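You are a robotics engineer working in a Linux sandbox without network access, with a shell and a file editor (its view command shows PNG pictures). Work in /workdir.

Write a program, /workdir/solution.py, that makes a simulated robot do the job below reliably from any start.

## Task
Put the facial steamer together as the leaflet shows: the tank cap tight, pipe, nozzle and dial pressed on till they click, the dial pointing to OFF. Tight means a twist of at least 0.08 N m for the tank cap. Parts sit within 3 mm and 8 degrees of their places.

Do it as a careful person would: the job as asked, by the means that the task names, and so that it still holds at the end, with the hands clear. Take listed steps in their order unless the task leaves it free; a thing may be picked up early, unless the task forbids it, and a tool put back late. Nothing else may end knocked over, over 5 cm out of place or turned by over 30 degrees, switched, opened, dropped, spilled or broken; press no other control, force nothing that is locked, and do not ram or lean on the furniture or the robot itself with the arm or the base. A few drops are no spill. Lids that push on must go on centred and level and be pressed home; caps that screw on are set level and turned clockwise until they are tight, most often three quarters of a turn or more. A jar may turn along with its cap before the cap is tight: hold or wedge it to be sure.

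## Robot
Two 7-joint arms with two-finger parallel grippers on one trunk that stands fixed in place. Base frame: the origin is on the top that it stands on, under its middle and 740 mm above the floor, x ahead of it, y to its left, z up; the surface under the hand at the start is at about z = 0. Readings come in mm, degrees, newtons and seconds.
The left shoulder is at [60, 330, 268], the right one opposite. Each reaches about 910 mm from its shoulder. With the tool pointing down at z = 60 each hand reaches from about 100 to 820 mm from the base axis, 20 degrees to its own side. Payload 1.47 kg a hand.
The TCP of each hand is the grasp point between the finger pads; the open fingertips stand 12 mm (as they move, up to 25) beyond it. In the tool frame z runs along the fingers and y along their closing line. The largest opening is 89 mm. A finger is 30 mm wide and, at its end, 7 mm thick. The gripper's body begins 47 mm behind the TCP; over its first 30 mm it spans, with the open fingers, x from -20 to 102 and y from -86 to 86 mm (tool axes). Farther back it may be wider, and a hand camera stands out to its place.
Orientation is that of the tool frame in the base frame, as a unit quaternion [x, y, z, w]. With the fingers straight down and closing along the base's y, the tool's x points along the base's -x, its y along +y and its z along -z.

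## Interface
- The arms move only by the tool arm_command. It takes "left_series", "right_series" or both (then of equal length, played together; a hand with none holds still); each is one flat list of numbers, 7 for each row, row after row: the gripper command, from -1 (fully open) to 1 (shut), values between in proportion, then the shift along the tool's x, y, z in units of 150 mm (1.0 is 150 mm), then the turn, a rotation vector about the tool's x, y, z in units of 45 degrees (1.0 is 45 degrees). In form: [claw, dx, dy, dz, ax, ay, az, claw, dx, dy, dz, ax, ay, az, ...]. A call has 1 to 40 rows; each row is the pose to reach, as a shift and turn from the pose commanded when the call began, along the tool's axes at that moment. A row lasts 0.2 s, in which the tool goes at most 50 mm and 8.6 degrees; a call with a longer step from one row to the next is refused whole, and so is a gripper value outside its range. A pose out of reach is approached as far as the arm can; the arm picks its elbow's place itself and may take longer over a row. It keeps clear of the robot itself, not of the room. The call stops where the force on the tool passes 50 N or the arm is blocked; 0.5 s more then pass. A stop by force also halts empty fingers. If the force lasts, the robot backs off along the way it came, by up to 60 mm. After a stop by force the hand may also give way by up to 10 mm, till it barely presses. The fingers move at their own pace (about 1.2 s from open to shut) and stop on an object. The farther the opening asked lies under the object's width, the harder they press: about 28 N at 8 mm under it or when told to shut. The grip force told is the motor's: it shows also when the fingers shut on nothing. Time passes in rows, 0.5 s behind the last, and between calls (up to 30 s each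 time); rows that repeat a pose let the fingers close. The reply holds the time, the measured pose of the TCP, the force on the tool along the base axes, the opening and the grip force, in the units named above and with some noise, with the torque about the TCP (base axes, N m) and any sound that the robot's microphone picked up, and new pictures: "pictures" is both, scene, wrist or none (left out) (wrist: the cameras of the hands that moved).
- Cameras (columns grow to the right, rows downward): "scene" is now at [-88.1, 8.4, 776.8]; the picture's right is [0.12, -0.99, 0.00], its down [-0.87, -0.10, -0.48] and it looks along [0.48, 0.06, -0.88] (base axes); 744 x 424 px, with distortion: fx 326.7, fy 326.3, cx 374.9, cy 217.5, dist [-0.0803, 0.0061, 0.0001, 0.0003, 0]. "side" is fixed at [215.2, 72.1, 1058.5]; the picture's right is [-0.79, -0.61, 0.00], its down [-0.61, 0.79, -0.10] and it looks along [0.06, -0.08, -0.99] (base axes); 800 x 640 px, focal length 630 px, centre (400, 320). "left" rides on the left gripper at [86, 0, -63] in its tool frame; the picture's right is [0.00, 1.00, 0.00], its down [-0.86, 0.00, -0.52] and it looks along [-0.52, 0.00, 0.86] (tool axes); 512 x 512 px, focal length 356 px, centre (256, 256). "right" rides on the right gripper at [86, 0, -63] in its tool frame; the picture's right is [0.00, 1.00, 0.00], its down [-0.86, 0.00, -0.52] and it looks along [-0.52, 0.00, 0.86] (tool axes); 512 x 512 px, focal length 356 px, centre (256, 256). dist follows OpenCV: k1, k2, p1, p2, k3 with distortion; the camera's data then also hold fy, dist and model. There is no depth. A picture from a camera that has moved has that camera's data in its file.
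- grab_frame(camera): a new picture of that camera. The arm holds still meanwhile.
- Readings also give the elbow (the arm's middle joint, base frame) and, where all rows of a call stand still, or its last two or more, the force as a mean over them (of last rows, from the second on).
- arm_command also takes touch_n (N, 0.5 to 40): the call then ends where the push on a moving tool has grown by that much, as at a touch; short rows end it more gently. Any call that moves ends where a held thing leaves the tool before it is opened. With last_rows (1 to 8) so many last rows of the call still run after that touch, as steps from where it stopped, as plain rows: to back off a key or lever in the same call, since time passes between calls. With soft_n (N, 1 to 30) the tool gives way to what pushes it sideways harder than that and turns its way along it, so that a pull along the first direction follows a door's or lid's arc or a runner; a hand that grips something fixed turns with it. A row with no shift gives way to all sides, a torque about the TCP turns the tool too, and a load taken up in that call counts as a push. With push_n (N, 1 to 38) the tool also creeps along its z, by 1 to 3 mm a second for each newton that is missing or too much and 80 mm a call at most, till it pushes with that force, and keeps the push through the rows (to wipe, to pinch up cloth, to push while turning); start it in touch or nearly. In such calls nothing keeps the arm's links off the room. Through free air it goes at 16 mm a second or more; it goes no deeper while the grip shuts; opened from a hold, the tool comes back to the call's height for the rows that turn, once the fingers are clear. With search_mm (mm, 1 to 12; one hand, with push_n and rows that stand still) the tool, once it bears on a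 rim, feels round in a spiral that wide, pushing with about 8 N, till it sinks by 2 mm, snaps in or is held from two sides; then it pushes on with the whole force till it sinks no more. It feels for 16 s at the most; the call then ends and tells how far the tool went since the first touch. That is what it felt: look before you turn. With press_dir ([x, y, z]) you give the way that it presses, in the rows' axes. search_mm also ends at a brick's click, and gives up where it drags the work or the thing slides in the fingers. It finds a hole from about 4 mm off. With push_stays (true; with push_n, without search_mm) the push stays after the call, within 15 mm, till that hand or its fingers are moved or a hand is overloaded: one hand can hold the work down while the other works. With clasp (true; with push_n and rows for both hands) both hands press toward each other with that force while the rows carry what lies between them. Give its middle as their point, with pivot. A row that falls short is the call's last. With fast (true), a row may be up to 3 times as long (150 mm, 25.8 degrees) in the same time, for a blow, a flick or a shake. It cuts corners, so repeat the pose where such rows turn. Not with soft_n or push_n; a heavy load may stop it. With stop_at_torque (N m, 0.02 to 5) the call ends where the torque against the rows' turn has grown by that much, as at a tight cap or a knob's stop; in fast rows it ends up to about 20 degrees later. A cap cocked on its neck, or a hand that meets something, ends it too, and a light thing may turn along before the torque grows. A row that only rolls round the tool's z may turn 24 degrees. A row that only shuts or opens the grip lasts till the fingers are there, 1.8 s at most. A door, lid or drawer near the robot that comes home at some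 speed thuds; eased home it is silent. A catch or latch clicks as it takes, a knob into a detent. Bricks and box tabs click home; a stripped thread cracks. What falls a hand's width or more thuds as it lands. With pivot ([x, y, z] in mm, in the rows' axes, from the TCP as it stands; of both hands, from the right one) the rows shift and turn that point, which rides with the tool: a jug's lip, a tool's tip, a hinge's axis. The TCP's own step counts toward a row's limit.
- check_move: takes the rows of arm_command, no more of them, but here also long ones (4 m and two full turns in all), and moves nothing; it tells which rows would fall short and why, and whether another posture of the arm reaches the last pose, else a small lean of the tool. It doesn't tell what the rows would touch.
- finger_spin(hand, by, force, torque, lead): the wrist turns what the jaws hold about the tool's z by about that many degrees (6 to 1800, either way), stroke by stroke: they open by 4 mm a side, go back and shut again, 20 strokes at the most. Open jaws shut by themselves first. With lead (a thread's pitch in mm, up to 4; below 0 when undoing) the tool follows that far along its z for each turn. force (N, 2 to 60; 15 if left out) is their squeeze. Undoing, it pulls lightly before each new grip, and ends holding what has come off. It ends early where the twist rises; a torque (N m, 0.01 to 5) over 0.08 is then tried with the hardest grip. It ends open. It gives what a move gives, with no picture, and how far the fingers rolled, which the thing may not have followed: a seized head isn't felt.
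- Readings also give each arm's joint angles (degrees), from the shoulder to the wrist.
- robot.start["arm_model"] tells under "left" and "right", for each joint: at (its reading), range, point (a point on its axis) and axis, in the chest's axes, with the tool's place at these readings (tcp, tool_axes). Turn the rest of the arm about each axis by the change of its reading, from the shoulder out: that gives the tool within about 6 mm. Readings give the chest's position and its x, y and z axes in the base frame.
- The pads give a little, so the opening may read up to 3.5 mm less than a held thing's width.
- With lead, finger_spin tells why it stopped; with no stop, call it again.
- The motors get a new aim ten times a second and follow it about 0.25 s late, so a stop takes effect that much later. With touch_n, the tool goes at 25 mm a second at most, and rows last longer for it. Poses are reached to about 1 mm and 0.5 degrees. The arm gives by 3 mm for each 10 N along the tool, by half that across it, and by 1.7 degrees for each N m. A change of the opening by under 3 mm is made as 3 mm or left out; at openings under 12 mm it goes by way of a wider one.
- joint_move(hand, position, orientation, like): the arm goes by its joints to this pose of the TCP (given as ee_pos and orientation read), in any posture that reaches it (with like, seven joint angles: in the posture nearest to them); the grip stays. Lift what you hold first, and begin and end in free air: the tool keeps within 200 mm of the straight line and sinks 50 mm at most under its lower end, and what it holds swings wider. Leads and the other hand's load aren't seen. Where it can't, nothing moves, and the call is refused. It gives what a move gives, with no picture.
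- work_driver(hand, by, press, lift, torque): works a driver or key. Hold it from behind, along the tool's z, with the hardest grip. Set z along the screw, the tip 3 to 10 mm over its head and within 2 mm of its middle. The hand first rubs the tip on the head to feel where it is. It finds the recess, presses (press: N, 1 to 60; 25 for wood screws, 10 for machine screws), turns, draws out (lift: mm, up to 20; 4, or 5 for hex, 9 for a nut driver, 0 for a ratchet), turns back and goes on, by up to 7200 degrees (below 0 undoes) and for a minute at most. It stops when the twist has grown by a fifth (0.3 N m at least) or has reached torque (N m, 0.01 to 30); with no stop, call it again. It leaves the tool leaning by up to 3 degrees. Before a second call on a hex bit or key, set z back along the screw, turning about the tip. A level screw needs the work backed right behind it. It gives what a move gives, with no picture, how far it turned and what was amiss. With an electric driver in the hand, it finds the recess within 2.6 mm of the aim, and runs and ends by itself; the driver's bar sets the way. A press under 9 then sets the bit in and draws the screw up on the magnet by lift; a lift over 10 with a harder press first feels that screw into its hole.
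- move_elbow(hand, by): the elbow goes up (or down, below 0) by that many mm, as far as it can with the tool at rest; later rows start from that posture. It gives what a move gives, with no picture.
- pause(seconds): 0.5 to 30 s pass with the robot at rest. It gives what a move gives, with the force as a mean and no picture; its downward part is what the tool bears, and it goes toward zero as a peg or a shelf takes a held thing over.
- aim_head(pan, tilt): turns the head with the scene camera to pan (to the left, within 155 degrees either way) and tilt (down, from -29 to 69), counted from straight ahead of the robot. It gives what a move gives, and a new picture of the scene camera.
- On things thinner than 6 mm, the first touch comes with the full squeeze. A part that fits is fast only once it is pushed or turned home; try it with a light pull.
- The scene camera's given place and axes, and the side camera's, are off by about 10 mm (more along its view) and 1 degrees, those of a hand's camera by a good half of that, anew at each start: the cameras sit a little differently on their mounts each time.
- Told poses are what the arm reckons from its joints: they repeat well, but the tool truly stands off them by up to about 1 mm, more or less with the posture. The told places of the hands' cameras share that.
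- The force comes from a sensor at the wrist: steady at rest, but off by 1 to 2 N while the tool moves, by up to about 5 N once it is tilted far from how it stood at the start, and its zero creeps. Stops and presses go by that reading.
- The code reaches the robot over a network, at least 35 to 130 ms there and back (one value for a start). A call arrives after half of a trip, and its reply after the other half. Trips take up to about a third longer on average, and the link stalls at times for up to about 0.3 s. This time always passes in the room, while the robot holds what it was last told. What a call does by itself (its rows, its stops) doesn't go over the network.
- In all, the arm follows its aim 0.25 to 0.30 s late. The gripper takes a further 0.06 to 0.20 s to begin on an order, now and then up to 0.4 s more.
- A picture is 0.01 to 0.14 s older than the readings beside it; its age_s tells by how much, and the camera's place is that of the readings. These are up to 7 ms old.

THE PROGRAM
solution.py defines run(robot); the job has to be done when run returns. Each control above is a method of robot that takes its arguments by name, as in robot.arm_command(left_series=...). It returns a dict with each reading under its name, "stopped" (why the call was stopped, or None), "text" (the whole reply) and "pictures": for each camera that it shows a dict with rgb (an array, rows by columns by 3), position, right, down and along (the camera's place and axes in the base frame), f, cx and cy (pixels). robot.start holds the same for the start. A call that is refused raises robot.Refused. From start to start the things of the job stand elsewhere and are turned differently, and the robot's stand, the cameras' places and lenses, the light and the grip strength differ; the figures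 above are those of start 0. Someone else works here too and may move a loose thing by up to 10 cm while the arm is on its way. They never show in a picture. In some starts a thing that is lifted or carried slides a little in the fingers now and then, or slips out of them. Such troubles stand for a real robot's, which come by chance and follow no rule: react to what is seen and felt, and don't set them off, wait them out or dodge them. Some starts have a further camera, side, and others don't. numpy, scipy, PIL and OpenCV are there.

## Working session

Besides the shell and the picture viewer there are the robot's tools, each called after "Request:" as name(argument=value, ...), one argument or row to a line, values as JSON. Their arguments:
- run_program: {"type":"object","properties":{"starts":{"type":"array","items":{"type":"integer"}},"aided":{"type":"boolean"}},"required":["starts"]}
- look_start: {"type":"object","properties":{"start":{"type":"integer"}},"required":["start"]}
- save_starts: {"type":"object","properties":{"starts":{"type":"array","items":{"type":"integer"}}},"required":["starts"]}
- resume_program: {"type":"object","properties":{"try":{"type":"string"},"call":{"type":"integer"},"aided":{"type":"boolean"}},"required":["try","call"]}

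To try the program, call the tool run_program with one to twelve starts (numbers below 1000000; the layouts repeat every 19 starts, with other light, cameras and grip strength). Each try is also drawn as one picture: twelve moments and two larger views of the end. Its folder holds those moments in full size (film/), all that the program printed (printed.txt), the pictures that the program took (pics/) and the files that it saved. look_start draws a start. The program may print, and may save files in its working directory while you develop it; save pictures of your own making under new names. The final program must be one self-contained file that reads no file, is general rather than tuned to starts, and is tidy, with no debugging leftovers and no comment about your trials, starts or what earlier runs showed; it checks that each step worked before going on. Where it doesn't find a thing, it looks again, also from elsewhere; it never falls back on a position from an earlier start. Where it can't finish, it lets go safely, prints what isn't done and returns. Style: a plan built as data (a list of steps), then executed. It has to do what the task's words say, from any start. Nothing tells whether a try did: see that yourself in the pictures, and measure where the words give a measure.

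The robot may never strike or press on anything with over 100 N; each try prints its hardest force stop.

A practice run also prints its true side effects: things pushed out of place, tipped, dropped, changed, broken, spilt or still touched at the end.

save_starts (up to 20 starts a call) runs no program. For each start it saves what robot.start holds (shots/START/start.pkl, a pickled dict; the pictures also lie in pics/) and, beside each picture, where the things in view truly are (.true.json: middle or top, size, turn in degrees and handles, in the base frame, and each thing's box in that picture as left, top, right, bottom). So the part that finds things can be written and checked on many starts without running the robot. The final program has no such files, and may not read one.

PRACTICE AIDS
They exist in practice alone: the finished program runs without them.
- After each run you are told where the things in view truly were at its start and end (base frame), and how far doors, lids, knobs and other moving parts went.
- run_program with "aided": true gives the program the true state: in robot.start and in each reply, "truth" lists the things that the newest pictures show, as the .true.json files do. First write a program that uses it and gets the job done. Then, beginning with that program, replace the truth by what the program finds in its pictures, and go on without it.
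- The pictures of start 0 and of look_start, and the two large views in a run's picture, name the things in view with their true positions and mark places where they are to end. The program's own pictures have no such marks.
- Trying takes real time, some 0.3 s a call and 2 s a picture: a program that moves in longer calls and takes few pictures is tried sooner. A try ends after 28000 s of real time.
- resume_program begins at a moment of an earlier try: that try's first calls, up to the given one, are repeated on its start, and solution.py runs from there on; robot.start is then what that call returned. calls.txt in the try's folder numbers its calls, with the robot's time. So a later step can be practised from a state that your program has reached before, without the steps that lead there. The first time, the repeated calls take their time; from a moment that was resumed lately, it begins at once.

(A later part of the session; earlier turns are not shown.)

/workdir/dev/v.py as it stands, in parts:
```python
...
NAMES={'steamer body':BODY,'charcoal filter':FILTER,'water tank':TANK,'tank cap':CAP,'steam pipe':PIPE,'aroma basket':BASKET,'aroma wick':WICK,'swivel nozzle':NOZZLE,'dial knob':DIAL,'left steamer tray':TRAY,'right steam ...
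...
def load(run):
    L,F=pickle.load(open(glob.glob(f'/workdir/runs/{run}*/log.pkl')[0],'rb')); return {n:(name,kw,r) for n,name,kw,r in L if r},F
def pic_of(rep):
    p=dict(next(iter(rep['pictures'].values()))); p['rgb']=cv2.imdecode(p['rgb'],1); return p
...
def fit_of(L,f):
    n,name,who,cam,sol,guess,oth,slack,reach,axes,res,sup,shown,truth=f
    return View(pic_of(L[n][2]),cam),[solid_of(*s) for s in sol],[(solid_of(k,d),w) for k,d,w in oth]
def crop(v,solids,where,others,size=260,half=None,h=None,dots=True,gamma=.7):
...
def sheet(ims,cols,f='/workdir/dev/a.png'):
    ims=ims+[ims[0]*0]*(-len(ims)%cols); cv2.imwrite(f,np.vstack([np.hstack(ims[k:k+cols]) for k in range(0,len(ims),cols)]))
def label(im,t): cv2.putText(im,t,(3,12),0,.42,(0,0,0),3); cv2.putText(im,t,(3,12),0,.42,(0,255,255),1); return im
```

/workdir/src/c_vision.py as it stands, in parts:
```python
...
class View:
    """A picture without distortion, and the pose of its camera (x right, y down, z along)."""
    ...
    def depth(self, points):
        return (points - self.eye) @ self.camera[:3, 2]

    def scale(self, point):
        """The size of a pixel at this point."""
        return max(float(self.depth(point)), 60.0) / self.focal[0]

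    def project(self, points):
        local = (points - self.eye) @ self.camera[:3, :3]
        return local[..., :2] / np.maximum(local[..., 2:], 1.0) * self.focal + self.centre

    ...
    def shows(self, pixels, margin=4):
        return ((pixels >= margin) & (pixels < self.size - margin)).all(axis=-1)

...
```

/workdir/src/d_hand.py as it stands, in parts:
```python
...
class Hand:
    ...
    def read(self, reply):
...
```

```bash
cd /workdir
for s in 0 1 2 4 5 10 13 14 16; do echo "-- $s"; grep -hE "see_held|fit [a-z]+ release " runs/021_start$s/printed.txt | sed -E 's/ at\[[^]]*\]//; s/bring>see_held/H/; s/release/R/; s/ +/ /g; s/fit //; s/moved/m/' | awk '!/^ body/' | head -16 | paste - - | cut -c1-170; done; grep -B4 "tank left the" runs/023_start15/printed.txt | cut -c1-200 | head -5
```

```text
-- 0
 filter H 0.68/0.88 m[-0.2 -0.2 0. ] err[ 0.5 -0.9 -0.3]	 filter R 0.57/0.77 m[ 0.9 -0.5 -0. ] err[ 0.1 -0.5 -0.1]
 tank H 0.56/0.98 m[-0.1 -0.1 0. ] err[-0.6 0.7 1.3]	 tank R 0.64/0.84 m[ 0.2 -0.1 -0.1] err[-0.4 -0.2 0.8]
 cap H 0.93/1.00 m[-0.1 0.1 0. ] err[ 0. 0.2 -0.3]	 cap R 0.90/1.00 m[ 0.1 -0.2 0.2] err[-0.4 -0.2 -0. ]
 pipe H 0.73/0.87 m[-0.1 -0. 0. ] err[-0.4 -0.6 0.5]	 pipe R 0.85/0.91 m[-0.1 0.1 -0. ] err[-1. -0.6 -0.5]
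 basket H 0.32/0.91 m[0.4 0.2 0. ] err[ 0.3 -0. -3.7]	 basket R 0.93/0.89 m[0. 0.1 0. ] err[-0.4 -0.7 -0.4]
 wick H 0.93/0.88 m[-0.1 0.7 0. ] err[ 0.2 0.5 -0.1] TILT1	 wick R 0.99/0.53 m[0.6 1.2 0. ] err[ 0.2 0.4 -0.4]
 nozzle H 0.63/0.89 m[0.1 0.4 0. ] err[-0.2 -1. 0. ] -2.1	 nozzle R 0.65/1.00 m[-0.9 -0. 0.2] err[-1. -0.2 -0.3] -2.0
 dial H 0.69/1.00 m[-0.1 -0.1 0. ] err[-0.1 0.2 0.3] 2.8	 dial R 0.97/1.00 m[ 0.2 -0.1 0. ] err[-0.1 -0.1 -0.1] 3.2
-- 1
 filter H 0.67/0.79 m[-0.3 0.7 0. ] err[ 0.1 2.4 -0.3]	 filter R 0.71/0.77 m[ 0.5 0.9 -0.1] err[ 0.6 1.7 -0.3]
 tank H 0.64/0.84 m[ 0.1 -0.4 0. ] err[-0.5 -0.7 0.3]	 tank H 0.58/0.84 m[0.2 0. 0. ] err[0.1 0.3 0.8]
 tank H 0.60/0.84 m[ 0.2 -0.1 0. ] err[ 0.3 -0.1 1. ]	
-- 2
 filter H 0.58/0.78 m[ 1.5 -0.4 0. ] err[ 2.5 -1.3 0.1]	 filter R 0.54/0.76 m[ 1.2 -1. -0. ] err[ 1.5 -1. 0.1]
 tank H 0.68/0.78 m[-0. 0.2 0. ] err[1. 0.9 0.6]	 tank R 0.65/0.85 m[ 0.1 0.2 -0. ] err[0.7 0.4 0.3]
 cap H 0.93/1.00 m[-0.2 0.3 0. ] err[0.6 0.7 0.3]	 cap R 0.90/1.00 m[-0.1 -0.5 0.3] err[ 1.2 0.6 -0.1]
 pipe H 0.71/0.84 m[ 0. -0.1 0. ] err[-0.5 -0.1 -0. ]	 pipe R 0.84/0.91 m[-0.1 -0.1 -0.2] err[-0.5 0.3 0.2]
 basket H 0.88/0.92 m[ 0. -0.2 0. ] err[-0.6 0. 0.5]	 basket R 0.93/0.88 m[ 0.2 -0. -0.1] err[-0.2 -0.2 0. ]
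 wick H 0.88/1.00 m[-0. 0. 0.] err[ 0.3 0.5 -0. ] TILT1	 wick R 0.98/0.52 m[1. 0.7 0. ] err[0.4 0.3 0.1]
 nozzle H 0.53/0.90 m[-0. -0.3 0. ] err[-0.5 0.2 0.1] -0.9	 nozzle R 0.64/1.00 m[-1.2 0. 0.1] err[-2. 0.6 0. ] 0.6 TILT1
 dial H 0.65/0.98 m[0.2 0.1 0. ] err[0.9 1. 0.8] 2.7	 dial H 0.64/0.97 m[0.1 0.2 0. ] err[1.4 0.8 0.5] 1.9
-- 4
 filter H 0.67/0.80 m[ 0.1 -0.6 0. ] err[ 1.4 -1.1 -0. ]	 filter R 0.53/0.76 m[ 1. -1.2 -0. ] err[ 1. -1.3 0. ]
 tank H 0.69/0.91 m[0.1 0.2 0. ] err[-0. 0.4 0. ]	 tank R 0.62/0.86 m[-0.6 0.6 -0.1] err[ 0.8 0.8 -0.2]
 cap H 0.92/1.00 m[-0.1 -0.3 0. ] err[0.1 0. 0.3]	 cap R 0.93/1.00 m[-0.2 -0.5 0.2] err[ 1.1 0.5 -0.3]
 pipe H 0.69/0.87 m[ 0.1 -0.1 0. ] err[0.6 0.2 0.1]	 pipe R 0.84/0.91 m[-0. 0. -0.1] err[1. 0.4 0.1]
 basket H 0.84/0.93 m[ 0.2 -0.6 0. ] err[1.5 0.4 0.2]	 basket R 0.91/0.88 m[ 0.4 0. -0.1] err[ 0.6 0.3 -0.2]
 wick H 0.90/0.85 m[ 0.6 -0.2 0. ] err[0.7 1.3 0.2]	 wick R 0.99/0.53 m[0.8 0.7 0. ] err[0.8 1.1 0.1]
 nozzle H 0.56/0.88 m[-0.2 -0.2 0. ] err[ 0.4 -1.2 0.5] 0.5	 nozzle R 0.45/1.00 m[ 0. -0.8 -0. ] err[ 2.7 -0.7 1.4] 2.6 TILT4
-- 5
 filter H 0.70/0.86 m[ 0.7 -0.1 0. ] err[ 1. -0.8 -0.6]	 filter R 0.49/0.82 m[-0.2 0.3 0. ] err[0.1 0.5 0. ]
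 tank H 0.69/0.93 m[-0.4 -0.2 0. ] err[-0.4 0. 0.2]	 tank R 0.68/0.84 m[ 0.2 -0.1 -0.1] err[-0.5 0.2 0.1]
 cap H 0.91/1.00 m[-0.1 -0.1 0. ] err[-0.1 0.1 0.1]	 cap R 0.96/1.00 m[-0. -0.3 0.2] err[ 0. -0.3 -0.4]
 pipe H 0.69/0.83 m[-0.1 -0.2 0. ] err[-0.5 -0.4 0.2]	 pipe R 0.82/0.91 m[-0. 0. -0.1] err[ 0.4 -0.3 -0. ]
 basket H 0.89/1.00 m[-0.2 -0.2 0. ] err[-0.3 -0.7 -0.4]	 basket R 0.90/0.88 m[ 0.2 0.1 -0. ] err[-0.4 -0.2 -0.5]
 wick H 0.82/1.00 m[ 0.3 -0.3 0. ] err[ 0.8 0. -0.3]	 wick R 0.96/0.53 m[0.1 0.3 0. ] err[ 0.5 0.1 -0.1]
 nozzle H 0.61/0.90 m[-0.2 0.2 0. ] err[-0.7 -0.9 -0.2] -1.5	 nozzle R 0.67/1.00 m[-0.6 -0. 0. ] err[-1.4 -0.5 -0.4] -0.9
 dial H 0.80/0.99 m[-0.1 -0. 0. ] err[-0.4 -0.6 -0. ] 2.7	 dial H 0.87/0.99 m[-0.1 -0.2 0. ] err[ 0.6 -0.5 0.1] 2.5
-- 10
 filter H 0.72/0.90 m[0.5 0.5 0. ] err[1.2 0.9 0.3]	 filter R 0.49/0.83 m[-0.5 -0.2 0. ] err[-0.9 -0.9 0.1]
 tank H 0.50/0.99 m[ 0.5 -0.3 0. ] err[ 0. -0.2 1.4]	 tank R 0.64/0.85 m[ 0.3 0.1 -0.1] err[-0.2 -0.7 1.4]
 cap H 0.87/1.00 m[-0.3 0.4 0. ] err[0.1 0.1 0.1]	 cap R 0.93/1.00 m[0.1 0.1 0.1] err[ 0. -0.4 0.3]
 pipe H 0.70/0.87 m[-0.5 0.3 0. ] err[-0.3 -0.5 0.1]	 pipe R 0.93/0.91 m[-0.2 -0. -0.1] err[ 0. -0.8 -0.2]
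 basket H 0.82/0.93 m[-0.2 -0.4 0. ] err[ 0.1 -0.7 -0.1]	 basket R 0.89/0.90 m[ 0.2 -0.4 0. ] err[-0.1 -0.4 0.4]
 wick H 0.95/0.86 m[-0.1 -0.1 0. ] err[0.6 0.1 0.2] TILT1	 wick R 0.84/0.56 m[-0. -0.4 0. ] err[ 0.6 -0.3 0.4]
 nozzle H 0.56/0.94 m[ 0.3 -0.5 0. ] err[ 0.3 -0.7 0.6] -0.6	 nozzle R 0.65/1.00 m[-1. -0.1 -0. ] err[-1.3 0.1 0.7] 0.4
-- 13
 filter H 0.54/0.83 m[0.3 0.9 0. ] err[0.4 0.7 1.2]	 filter R 0.49/0.87 m[-0.8 -0.7 -0. ] err[-1.2 -1.5 1. ]
 tank H 0.53/0.99 m[-0.2 -0.3 0. ] err[-0.7 -0.5 0.4]	 tank R 0.62/0.83 m[ 0.3 0.5 -0.1] err[ 0.1 0.1 -0.2]
 cap H 0.84/1.00 m[-0.3 0.2 0. ] err[-0.4 -0.3 0.6]	 cap R 0.92/1.00 m[-0. 0.3 0.2] err[0.6 0. 0.4]
 pipe H 0.68/0.84 m[ 0.1 -0.8 0. ] err[ 0. -0.2 0.6]	 pipe R 0.83/0.91 m[ 0. -0.2 -0.1] err[ 0.2 -0.7 0.8]
 basket H 0.92/0.94 m[-0.3 -0.4 0. ] err[-0.1 -0.7 -0.7]	 basket R 0.92/0.90 m[ 0.1 -0.2 -0. ] err[ 0.2 -0.6 0.4]
 wick H 0.98/0.77 m[ 0.7 -0.3 0. ] err[ 0.2 -0.2 0.3] TILT1	 wick R 0.92/0.53 m[ 1.6 0.3 -0. ] err[ 0.8 -0. 0.7]
 nozzle H 0.52/0.96 m[ 0.1 -0.3 0. ] err[-1.2 -0.4 0.2] -1.9	 nozzle R 0.64/1.00 m[-0.3 -0.2 -0. ] err[-0.5 -0.4 0.7] -1.0
 dial H 0.57/0.87 m[-1.1 0.9 0. ] err[-1.5 1.6 2.3] -4.0 TILT1	
-- 14
 filter H 0.72/0.80 m[ 0.1 -0.8 0. ] err[ 1.4 -2.2 -0.1]	 filter R 0.62/0.75 m[ 0.9 -1. -0. ] err[ 0.5 -1.3 -0.1]
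 tank H 0.65/1.00 m[-0.2 -0.3 0. ] err[-0.2 -0.3 -0.1]	 tank R 0.67/0.86 m[-0.3 0.6 -0. ] err[ 0.3 0.6 -0.3]
 cap H 0.97/1.00 m[0. 0.4 0. ] err[-0.2 1.1 0.5]	 cap R 0.94/1.00 m[ 0. -0.1 0.1] err[ 0.5 -0.3 0.1]
 pipe H 0.75/0.84 m[-0.1 -0.3 0. ] err[-1. 0.6 0.4]	 pipe R 0.85/0.91 m[ 0.1 -0.1 -0.1] err[-1.3 0. 0. ]
 basket H 0.91/0.93 m[-0.4 0.1 0. ] err[-1. 0.6 0.1]	 basket R 0.28/0.89 m[ 0.1 -0.4 -0. ] err[-1.2 -0.2 6.1]
 wick H 0.90/1.00 m[ 0. -0.4 0. ] err[-0.8 0.7 0. ] TILT1	 wick R 0.98/0.52 m[0.9 0.8 0. ] err[-0.5 1.1 0.2]
-- 16
 filter H 0.79/0.89 m[0.2 0.1 0. ] err[ 1.5 -1.2 -0.6]	 filter R 0.57/0.76 m[ 0.7 -1.1 -0. ] err[ 1.4 -1.4 0.1]
 tank H 0.66/0.99 m[-0.2 0.3 0. ] err[-0. 0.3 0.1]	 tank R 0.71/0.84 m[ 0.1 -0. -0. ] err[-0.1 0.1 0.2]
 cap H 0.98/1.00 m[ 0.1 -0.1 0. ] err[-0.1 1.3 0.7] TILT1	 cap R 0.95/1.00 m[ 0.1 -0.2 0.1] err[-0.5 -0.6 -0.4]
 pipe H 0.56/0.84 m[0.7 1.1 0. ] err[0.6 0.6 6.2]	 pipe R 0.46/0.91 m[ 0.6 0.7 -0. ] err[0.5 0.1 6.1]
 basket H 0.84/0.97 m[ 0.2 -0. 0. ] err[-0.3 -0.3 -0.1]	 basket R 0.91/0.89 m[ 0.4 0.3 -0.1] err[ 0.2 -0.2 -0.1]
 wick H 0.96/0.83 m[ 0.2 -0.6 0. ] err[ 0.2 -0.6 -0.6] TILT1	 wick R 0.98/0.54 m[1. 0.3 0. ] err[0.9 0.6 0.3]
 nozzle H 0.65/0.90 m[ 0.1 -0.2 0. ] err[-0. -0.7 -0.6] -2.2	 nozzle R 0.70/1.00 m[-2. -0.1 0.1] err[-1.2 -0.4 -0.4] -1.6 TILT2
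 dial H 0.79/0.90 m[-0.5 -0.2 0. ] err[ 0.8 -0.3 0.1] 0.9 TILT1	 dial R 0.93/1.00 m[ 0. 0.1 -0.1] err[ 1. -0.3 0.3] 2.6
95 t175 l take>feel [284.1 371.6  76.9] yaw-165 j7 1 F[ 0.3 -0.4  0. ] T[0.06, 0.04, 0.02] w64.8  
96 t176 l take>set_opening [284.1 371.6  77. ] yaw-165 j7 1 F[ 0.2 -0.3  0.4] T[0.05, 0.03, 0.02] w51.6  
97 t178 l take>feel [284.1 371.5  91.5] yaw-165 j7 1 F[ 0.3 -0.2 -0.2] T[0.03, 0.04, 0.0] w51.6  
99 t179 l move [283.3 371.5 234.9] yaw-165 j7 0 F[ 0.1 -0.1  0. ] T[0.01, 0.02, 0.0] w41.5  ['stopped in row 5 (left hand): the held thing left the tool; the commanded pose is now the measured one']
!! TROUBLE the tank left the fingers
```

```bash
cd /workdir && cat > dev/t4.py <<'E'
exec(open('dev/v.py').read())
rows={}
for s in (7,8,11,12,15,18):
    L,F=load(f'023_start{s}')
    for n,(name,kw,r) in L.items():
        if name!='arm_command' or not r['pictures']: continue
        v=None
        for t in r['truth']:
            if t['name'] in NAMES and t['tilt']>30:
                v=v or View(pic_of(r)); c=np.array(t['centre']); u=v.project(c)
                if v.shows(u,45) and u[1]<330 and v.depth(c)<340:
                    rows.setdefault(t['name'],[]).append((float(v.depth(c)),s,n,t,u,v.scale(c)))
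ims=[]
for k,items in rows.items():
    seen={}; out=[]
    for d,s,n,t,u,sc in sorted(items,key=lambda x:x[0]):
        key=(s,round(t['centre'][0]/20)); seen[key]=seen.get(key,0)+1
        if seen[key]<=2: out.append((d,s,n,t,u,sc))
    for d,s,n,t,u,sc in out[:6]:
        L,F=load(f'023_start{s}'); rgb=pic_of(L[n][2])['rgb']; half=max(t['size'])*.75/sc+4; S=100/half
        im=cv2.warpAffine(np.clip(255*(rgb[:,:,::-1]/255)**.7,0,255).astype(np.uint8),np.array([[S,0,100-S*u[0]],[0,S,100-S*u[1]]]),(200,200),flags=cv2.INTER_CUBIC)
        ims.append(label(im,f"{s}:{n} t{t['tilt']} d{d:.0f}"))
    ims+=[ims[0]*0]*(-len(ims)%6)
sheet(ims,6)
E
python dev/t4.py
```

```text
(no output)
```

View /workdir/dev/a.png

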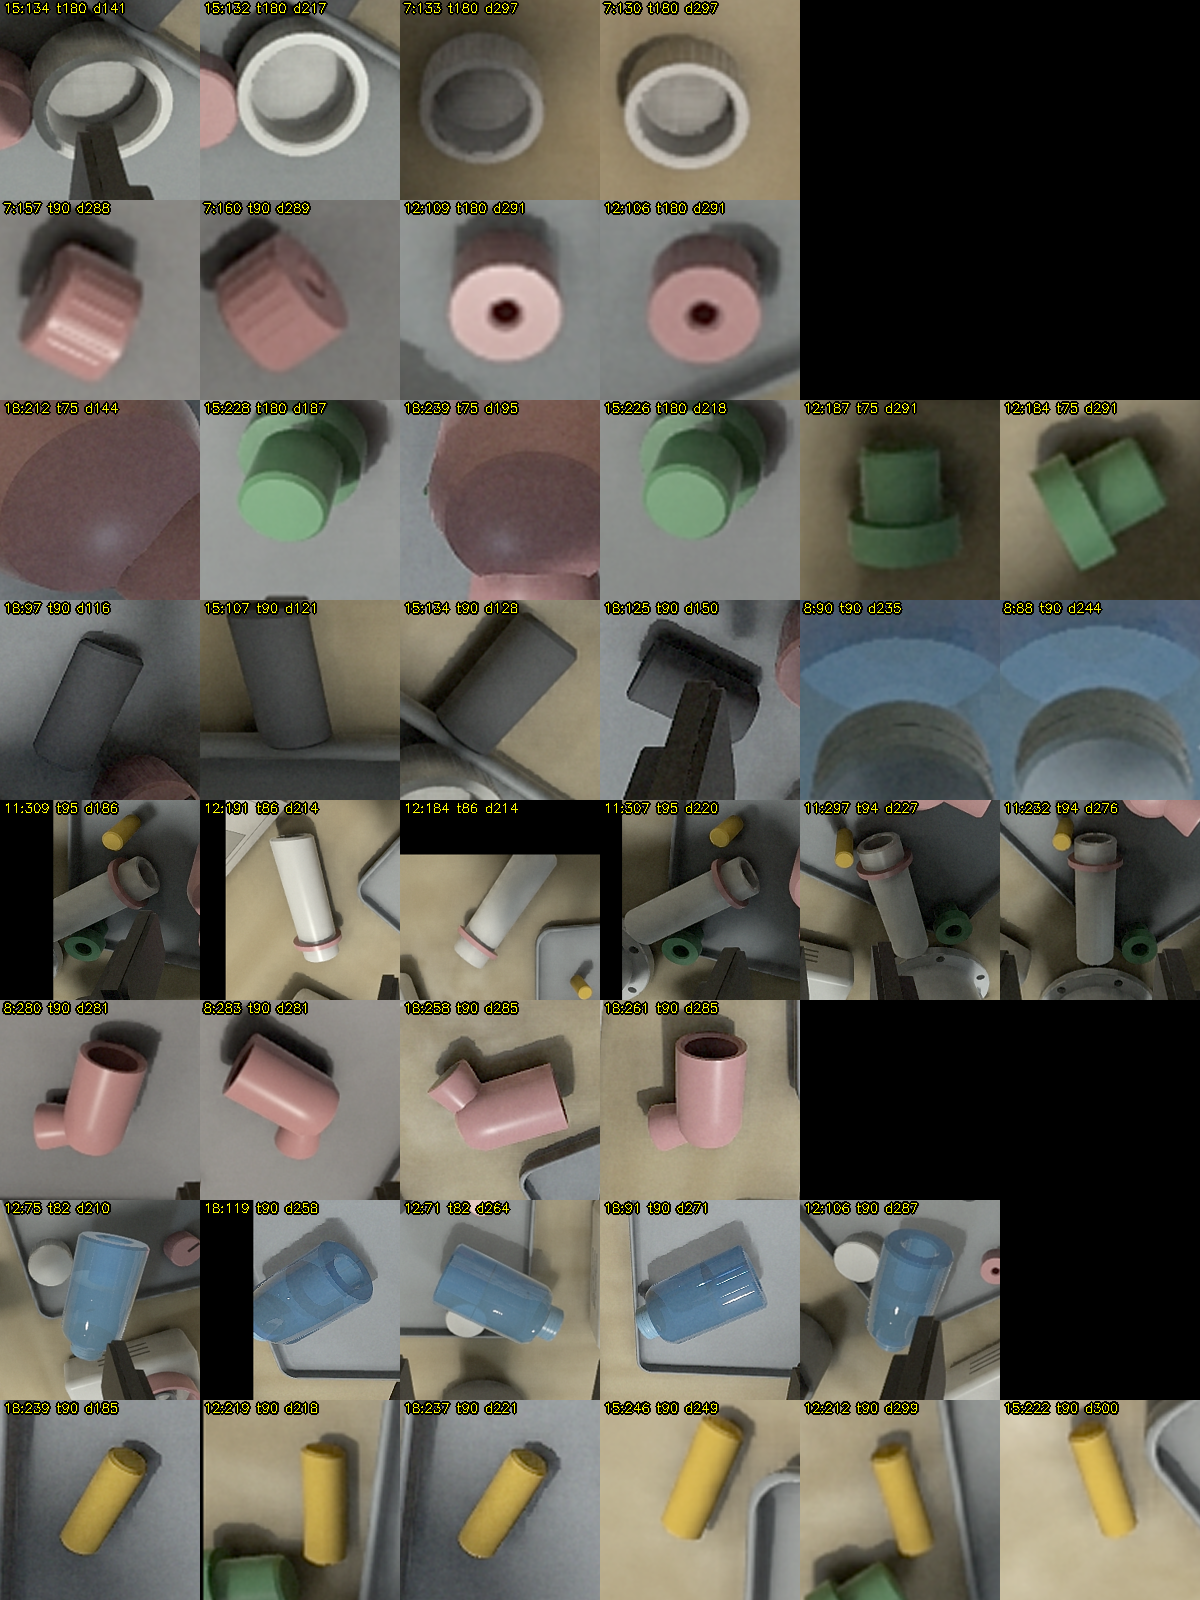

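```bash
cd /workdir && cat > dev/t5.py <<'E'
exec(open('dev/v.py').read())
ims=[]
def raw(run,n,name,k=.7,g=.55):
    L,F=load(run); r=L[n][2]; t=[t for t in r['truth'] if name in t['name']][0]; v=View(pic_of(r)); c=np.array(t['centre']); u=v.project(c)
    half=max(t['size'])*k/v.scale(c); S=150/half
    ims.append(cv2.warpAffine(np.clip(255*(pic_of(r)['rgb'][:,:,::-1]/255)**g,0,255).astype(np.uint8),np.array([[S,0,150-S*u[0]],[0,S,150-S*u[1]]]),(300,300),flags=cv2.INTER_CUBIC))
raw('023_start18',97,'filter'); raw('023_start15',134,'filter',.9); raw('023_start18',239,'wick'); raw('023_start18',237,'wick')
for run in ('021_start5','021_start16'):
    L,F=load(run)
    for name in ('filter','wick','tank','nozzle','pipe','dial'):
        f=[f for f in F if f[1]==name and f[2][-2:]==['track','fit_part']]; 
        f=min(f,key=lambda f:np.linalg.norm(f[3][:3,3]-f[10][:3,3])+1000*(f[12]<.9))
        v,sol,oth=fit_of(L,f); ims.append(label(crop(v,sol,f[10],oth,300,gamma=.6),'%.2f'%f[11]))
sheet(ims,4)
E
python dev/t5.py
```

```text
(no output)
```

View /workdir/dev/a.png

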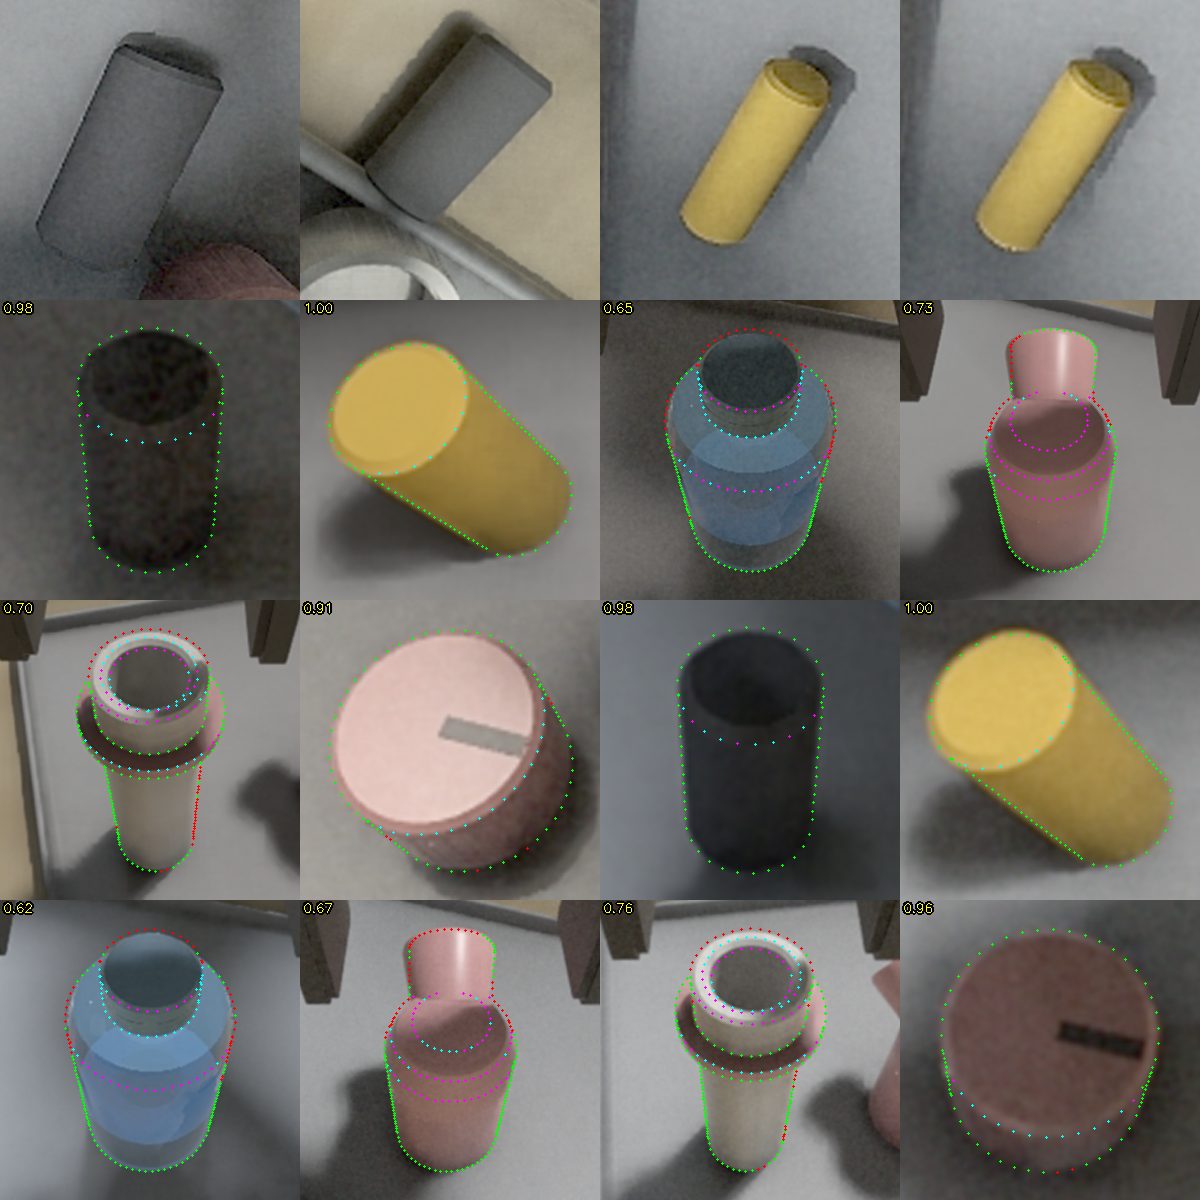

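```bash
cd /workdir && ls && wc -l src/*.py dev/*.py && cat src/a_geom.py src/b_things.py
```

```text
dev
pics
runs
shots
solution.py
src
start0
   206 src/a_geom.py
   135 src/b_things.py
   282 src/c_vision.py
   172 src/d_hand.py
   202 src/e_bench.py
   393 src/f_work.py
    62 src/g_plan.py
    14 dev/build.py
    12 dev/crop.py
    15 dev/e1.py
    27 dev/e10.py
    34 dev/e11.py
    30 dev/e12.py
    22 dev/e13.py
    28 dev/e2.py
    20 dev/e3.py
    24 dev/e4.py
    31 dev/e5.py
    21 dev/e6.py
    53 dev/e7.py
    21 dev/e8.py
    23 dev/e9.py
    54 dev/geo1.py
    46 dev/geo2.py
    12 dev/geo3.py
    27 dev/geo4.py
    27 dev/geo5.py
    14 dev/geo6.py
    50 dev/geo7.py
    30 dev/h_drop.py
     4 dev/h_room.py
    81 dev/lib.py
    16 dev/mont.py
    20 dev/t1.py
    22 dev/t2.py
    31 dev/t3.py
    24 dev/t4.py
    14 dev/t5.py
     8 dev/tab.py
    50 dev/v.py
    28 dev/vz.py
   109 dev/wrap.py
  2494 total
import copy
import math
from dataclasses import dataclass

import cv2
import numpy as np
from scipy.ndimage import map_coordinates
from scipy.optimize import least_squares
from scipy.spatial.transform import Rotation


# ----------------------------------------------------------------------------
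# Poses: 4 x 4 matrices, in mm and degrees
# ----------------------------------------------------------------------------

ORIGIN = np.eye(4)
UP = np.array([0.0, 0.0, 1.0])


def pose(shift=(0, 0, 0), turn=(0, 0, 0)):
    """The pose with this shift and this rotation vector."""
    matrix = np.eye(4)
    matrix[:3, :3] = Rotation.from_rotvec(np.array(turn, float), degrees=True).as_matrix()
    matrix[:3, 3] = shift
    return matrix


def upright(x, y, z, yaw=0.0):
    return pose((x, y, z), (0, 0, yaw))


def inverse(matrix):
    return np.linalg.inv(matrix)


def apply(matrix, points):
    return np.asarray(points, float) @ matrix[:3, :3].T + matrix[:3, 3]


def shifted(matrix, shift):
    """The pose moved along the base axes."""
    return pose(shift) @ matrix


def turn_of(matrix):
    return Rotation.from_matrix(matrix[:3, :3]).as_rotvec(degrees=True)


def bearing(vector):
    return math.degrees(math.atan2(vector[1], vector[0]))


def heading(angle):
    return np.array([math.cos(math.radians(angle)), math.sin(math.radians(angle)), 0.0])


def wrap(angle):
    return (angle + 180.0) % 360.0 - 180.0


def tilt_of(matrix):
    """How far the pose's z axis leans from straight up."""
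    return math.degrees(math.acos(np.clip(matrix[2, 2], -1, 1)))


def gap(a, b):
    """The level distance between two poses."""
    return float(np.linalg.norm(a[:2, 3] - b[:2, 3]))


def alike(a, b, shift, turn=360.0):
    change = inverse(a) @ b
    return np.linalg.norm(change[:3, 3]) < shift and np.linalg.norm(turn_of(change)) < turn


# ----------------------------------------------------------------------------
# Solids
# ----------------------------------------------------------------------------

class Turned:
    """A solid of revolution about its z axis, from a list of (radius, height) corners.

    trust tells how well its edges in a picture agree with these measures.
    """

    def __init__(self, corners, tint, place=ORIGIN, trust=1.0):
        self.corners, self.tint, self.place, self.trust = np.array(corners, float), tint, place, trust

    def hit(self, eye, rays):
        """For each ray, the depth of the first face that it meets."""
        (r0, z0), (r1, z1) = self.corners[:-1].T, self.corners[1:].T
        flat = z0 == z1
        rise = np.where(flat, 1.0, z1 - z0)
        slope = (r1 - r0) / rise
        dx, dy, dz = (rays[:, [k]] for k in range(3))
        start, growth = r0 + slope * (eye[2] - z0), slope * dz
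        a = dx * dx + dy * dy - growth * growth
        b = eye[0] * dx + eye[1] * dy - start * growth
        c = eye[0] ** 2 + eye[1] ** 2 - start * start
        with np.errstate(invalid="ignore", divide="ignore"):
            root = np.sqrt(b * b - a * c)
            depth = np.full(a.shape, np.inf)
            for t in ((-b - root) / a, (-b + root) / a):
                share = (eye[2] + t * dz - z0) / rise
                depth = np.where((share >= 0) & (share <= 1) & (t > 0) & (t < depth), t, depth)
            t = (z0 - eye[2]) / dz
            radius = np.hypot(eye[0] + t * dx, eye[1] + t * dy)
            on_ring = (radius >= np.minimum(r0, r1)) & (radius <= np.maximum(r0, r1)) & (t > 0)
        return np.where(flat, np.where(on_ring, t, np.inf), depth).min(axis=1)

    def lines(self, eye, spacing):
        """Points and directions along the rims and along the flanks as seen from the eye."""
        pieces = [circle(radius, height, spacing) for radius, height in self.corners if radius > 0]
        for (r0, z0), (r1, z1) in zip(self.corners[:-1], self.corners[1:]):
            if z0 == z1:
                continue
            cosine = (r0 + (r1 - r0) / (z1 - z0) * (eye[2] - z0)) / max(math.hypot(*eye[:2]), 1e-6)
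            if abs(cosine) < 1:
                for sign in (-1, 1):
                    out = heading(bearing(eye) + sign * math.degrees(math.acos(cosine)))
                    pieces.append(segment(out * r0 + UP * z0, out * r1 + UP * z1, spacing))
        return map(np.vstack, zip(*pieces))


class Box:
    """A block between two opposite corners."""

    def __init__(self, low, high, tint="", trust=0.0):
        self.low, self.high = np.minimum(low, high).astype(float), np.maximum(low, high).astype(float)
        self.tint, self.place, self.trust = tint, ORIGIN, trust

    def hit(self, eye, rays):
        with np.errstate(invalid="ignore", divide="ignore"):
            t0, t1 = (self.low - eye) / rays, (self.high - eye) / rays
        near, far = np.minimum(t0, t1).max(axis=1), np.maximum(t0, t1).min(axis=1)
        return np.where((near <= far) & (near > 0), near, np.inf)

    def lines(self, eye, spacing):
        corners = [np.where(np.array([k & 1, k & 2, k & 4]) > 0, self.high, self.low) for k in range(8)]
        pieces = [segment(corners[k], corners[k | bit], spacing)
                  for k in range(8) for bit in (1, 2, 4) if not k & bit]
        return map(np.vstack, zip(*pieces))

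    def skin(self, spacing):
        """Points spread over the faces."""
        axes = [np.linspace(a, b, math.ceil((b - a) / spacing) + 1) for a, b in zip(self.low, self.high)]
        points = np.stack(np.meshgrid(*axes), axis=-1).reshape(-1, 3)
        return points[((points == self.low) | (points == self.high)).any(axis=1)]


def segment(start, end, spacing):
    """Evenly spread points between two points, with the direction at each."""
    length = np.linalg.norm(end - start)
    count = max(1, round(length / spacing))
    share = (np.arange(count)[:, None] + 0.5) / count
    return start + share * (end - start), np.tile((end - start) / length, (count, 1))


def circle(radius, height, spacing):
    """Evenly spread points round a level circle, with the direction at each."""
    angle = np.linspace(0, 2 * math.pi, max(12, round(2 * math.pi * radius / spacing)), endpoint=False)
    cos, sin = np.cos(angle), np.sin(angle)
    return np.c_[radius * cos, radius * sin, np.full(len(angle), height)], np.c_[-sin, cos, 0 * cos]


def placed(solids, where):
    """The solids of a thing, each with its pose in the base frame."""
    return [(solid, where @ solid.place) for solid in solids]


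def fixed(solids, where):
    """Copies of solids that are fixed to another thing at this pose."""
    copies = [copy.copy(solid) for solid in solids]
    for solid in copies:
        solid.place = where @ solid.place
    return copies


def cast(scene, eye, rays):
    """For each ray, the depth and the tint of what it meets first in the scene."""
    depth, tint = np.full(len(rays), np.inf), np.full(len(rays), "", dtype="U8")
    for solid, where in scene:
        back = inverse(where)
        found = solid.hit(apply(back, eye), rays @ back[:3, :3].T)
        nearer = found < depth
        depth[nearer], tint[nearer] = found[nearer], solid.tint
    return depth, tint


class Relief:
    """The heights of a scene round a point, to tell how much room a hand has on its way down."""
    CELL, CELLS, MARGINS, SKY = 2.0, 171, 6, 1e5

    def __init__(self, scene, centre):
        self.corner = centre[:2] - self.CELL * (self.CELLS // 2)
        ground = self.corner + self.CELL * np.indices((self.CELLS, self.CELLS)).reshape(2, -1).T
        rays = np.c_[(ground - centre[:2]) / self.SKY, -np.ones(len(ground))]
        depth = cast(scene, np.r_[centre[:2], self.SKY], rays)[0]
        heights = np.maximum(self.SKY - depth, 0).reshape(self.CELLS, -1).astype(np.float32)
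        self.widened = [cv2.dilate(heights, cv2.getStructuringElement(cv2.MORPH_ELLIPSE, (2 * k + 3,) * 2))
                        for k in range(self.MARGINS)]

    def room(self, points):
        """How far the points could stray sideways and still be above everything."""
        cells = np.clip(np.round((points[:, :2] - self.corner) / self.CELL), 0, self.CELLS - 1).astype(int)
        return self.CELL * sum((points[:, 2] > heights[tuple(cells.T)] + 1).all() for heights in self.widened)


# ----------------------------------------------------------------------------
# The things of the job. Each has its origin under its middle, on its own axis.
# ----------------------------------------------------------------------------

@dataclass(frozen=True, eq=False)
class Thing:
    name: str
    solids: list
    radius: float           # of the circle round its footprint
    height: float
    period: float = 0.0     # the turn after which it looks the same; 0 for a round thing
    grain: float = 1.5      # how finely a picture has to be scanned for it
    width: float = 0.0      # between the fingers
    grip: float = 0.0       # the height of the fingertips on it
    yaws: tuple = tuple(range(0, 360, 15))  # of the hand on it
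    hollow: float = 0.0     # the opening with which the fingertips press on its top


def ring(outer, inner, low, high, tint, at=(0, 0, 0), bevel=2.0):
    corners = [(outer, low), (outer, high), (inner + bevel, high), (inner, high - bevel), (inner, low)]
    return Turned(corners, tint, pose(at))


def rod(radius, low, high, tint, at=(0, 0, 0), trust=1.0):
    return Turned([(0, low), (radius, low), (radius, high), (0, high)], tint, pose(at), trust)


TRAY_FLOOR = 4.0
DECK = 45.0
WELL, SOCKET, SHAFT = (-42, 22, 0), (44, 22, 0), (0, -37, 0)

TRAY_WALLS = [Box((-120, side * 85, 0), (120, side * 90, 14)) for side in (-1, 1)] + \
             [Box((side * 115, -90, 0), (side * 120, 90, 14)) for side in (-1, 1)]
TRAY = Thing("tray", [Box((-119, -89, 2), (119, 89, 13), "grey", 0.2)], 150, 14, period=180)
BODY = Thing("body", [
    Box((-85, -62.5, 0), (85, 62.5, DECK), "white", 0.1),
    ring(31.5, 26.4, DECK, 63, "pink", WELL),
    ring(11.5, 8.3, DECK, 53, "dark", WELL, bevel=1.5),
    ring(21, 15.3, DECK, 62, "pink", SOCKET),
    rod(3, DECK, 56, "white", SHAFT, trust=0.3),
], 106, 63, period=360, grain=4)
FILTER = Thing("filter", [Turned([(0, 0), (6, 0), (8, 2), (8, 30), (0, 30)], "dark")], 8, 30, width=16, grip=19.5)
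TANK = Thing("tank", [
    Turned([(0, 0), (26, 0), (26, 76), (14, 85), (14, 98), (0, 98)], "blue"),
], 26, 98, grain=2, width=52, grip=50)
CAP = Thing("cap", [Turned([(0, 0), (17.9, 0), (17.9, 16), (17, 17), (0, 17)], "white")], 18, 17, width=36, grip=5.5)
PIPE = Thing("pipe", [
    ring(15, 10, 0, 100, "white"),
    Turned([(15, 82), (20, 82), (20, 86), (15, 86)], "pink"),
], 20, 100, width=30, grip=87, hollow=14)
BASKET = Thing("basket", [
    Turned([(0, 0), (9.6, 0), (9.6, 18), (14.5, 18), (14.5, 28), (8, 28), (6, 26), (6, 3), (0, 3)], "green"),
], 14.5, 28, width=29, grip=19.5)
WICK = Thing("wick", [Turned([(0, 0), (4.3, 0), (5.8, 1.5), (5.8, 37), (0, 37)], "yellow")], 6, 37, width=12, grip=26.5)
NOZZLE = Thing("nozzle", [
    Turned([(0, 0), (20, 0), (20, 53), (17.5, 59.5), (11, 64.3), (0, 66)], "pink"),
    Turned([(12.1, 0), (13.9, 34.8), (0, 34.8)], "pink", pose((0, 0, 47.5), (68.3, 0, 0))),
], 20, 66, period=360, grain=2, width=40, grip=25, yaws=(90, 270))
DIAL = Thing("dial", [rod(12, 0, 17, "pink")], 12, 17, width=24, grip=4)
PARTS = [TANK, NOZZLE, PIPE, BASKET, DIAL, WICK, FILTER, CAP]  # the most telling looks first


@dataclass(frozen=True)
class Seat:
    """Where a part belongs on the body."""
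    spot: tuple
    foot: float             # the height of its underside when it is home
    mouth: float            # the height at which it begins to enter
    push: float = 8.0       # the push with which it is set on
    clicks: bool = False
    aimed: bool = False     # whether it has to point the way that the body does

    def pose(self, foot=None):
        return upright(*self.spot[:2], self.foot if foot is None else foot)


SEATS = {
    FILTER: Seat(WELL, 45, 53, push=14),
    TANK: Seat(WELL, 45, 63),
    CAP: Seat(WELL, 130, 143),
    PIPE: Seat(SOCKET, 45, 62, clicks=True),
    BASKET: Seat(SOCKET, 127, 145),
    WICK: Seat(SOCKET, 130, 155),
    NOZZLE: Seat(SOCKET, 131, 145, clicks=True, aimed=True),
    DIAL: Seat(SHAFT, 45, 56, clicks=True, aimed=True),
}


# ----------------------------------------------------------------------------
# The gripper, in the tool frame
# ----------------------------------------------------------------------------

FULL_OPENING = 88.8
FINGER_HALF_WIDTH = 15.0
HAND_BODY = [
    Box((-27, -52, -44), (27, 52, -80)),
    Box((-38, -52, -80), (38, 52, -150)),
    Box((-56, -18, -82), (-38, 18, -118)),
    Box((-38, -54, -150), (38, 54, -200)),
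    Box((70, -24, -56), (108, 24, -100)),
    Box((38, -15, -95), (100, 15, -130)),
]


def fingertip(opening):
    """How far the fingertips stand beyond the TCP."""
    return float(np.interp(opening, (0, 12, 24, 36, 52, 70, 89), (24.4, 25.3, 25.2, 24.6, 22.7, 18.5, 12.3)))


def finger_solids(opening):
    tip, inner, half = fingertip(opening), opening / 2, FINGER_HALF_WIDTH
    return [box for side in (-1, 1) for box in (
        Box((-half, side * inner, tip), (half, side * (inner + 7), tip - 12)),
        Box((-half, side * inner, tip - 12), (half, side * (inner + 13), tip - 55)),
        Box((-11, side * (inner + 5), tip - 30), (11, side * (inner + 30), tip - 55)),
        Box((-11, side * inner, tip - 55), (11, side * (0.7 * inner + 54), tip - 100)),
    )]


def hand_skin(opening):
    return np.vstack([box.skin(4.0) for box in HAND_BODY + finger_solids(opening)])


def gripping(part, yaw, lean):
    """The tool's pose on a part that it holds, in the part's frame."""
    height = part.grip + FINGER_HALF_WIDTH * abs(math.sin(math.radians(lean)))
    return upright(0, 0, height, yaw) @ pose(turn=(0, 180 + lean, 0)) @ pose((0, 0, -fingertip(part.width)))


def pressing(part, yaw, lean):
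    """The tool's pose, in the part's frame, with the lowest edge of its fingertips on the middle of the part's top."""
    edge = (FINGER_HALF_WIDTH * np.sign(lean), 0, -fingertip(part.hollow))
    return upright(0, 0, part.height, yaw) @ pose(turn=(0, 180 + lean, 0)) @ pose(edge)
```

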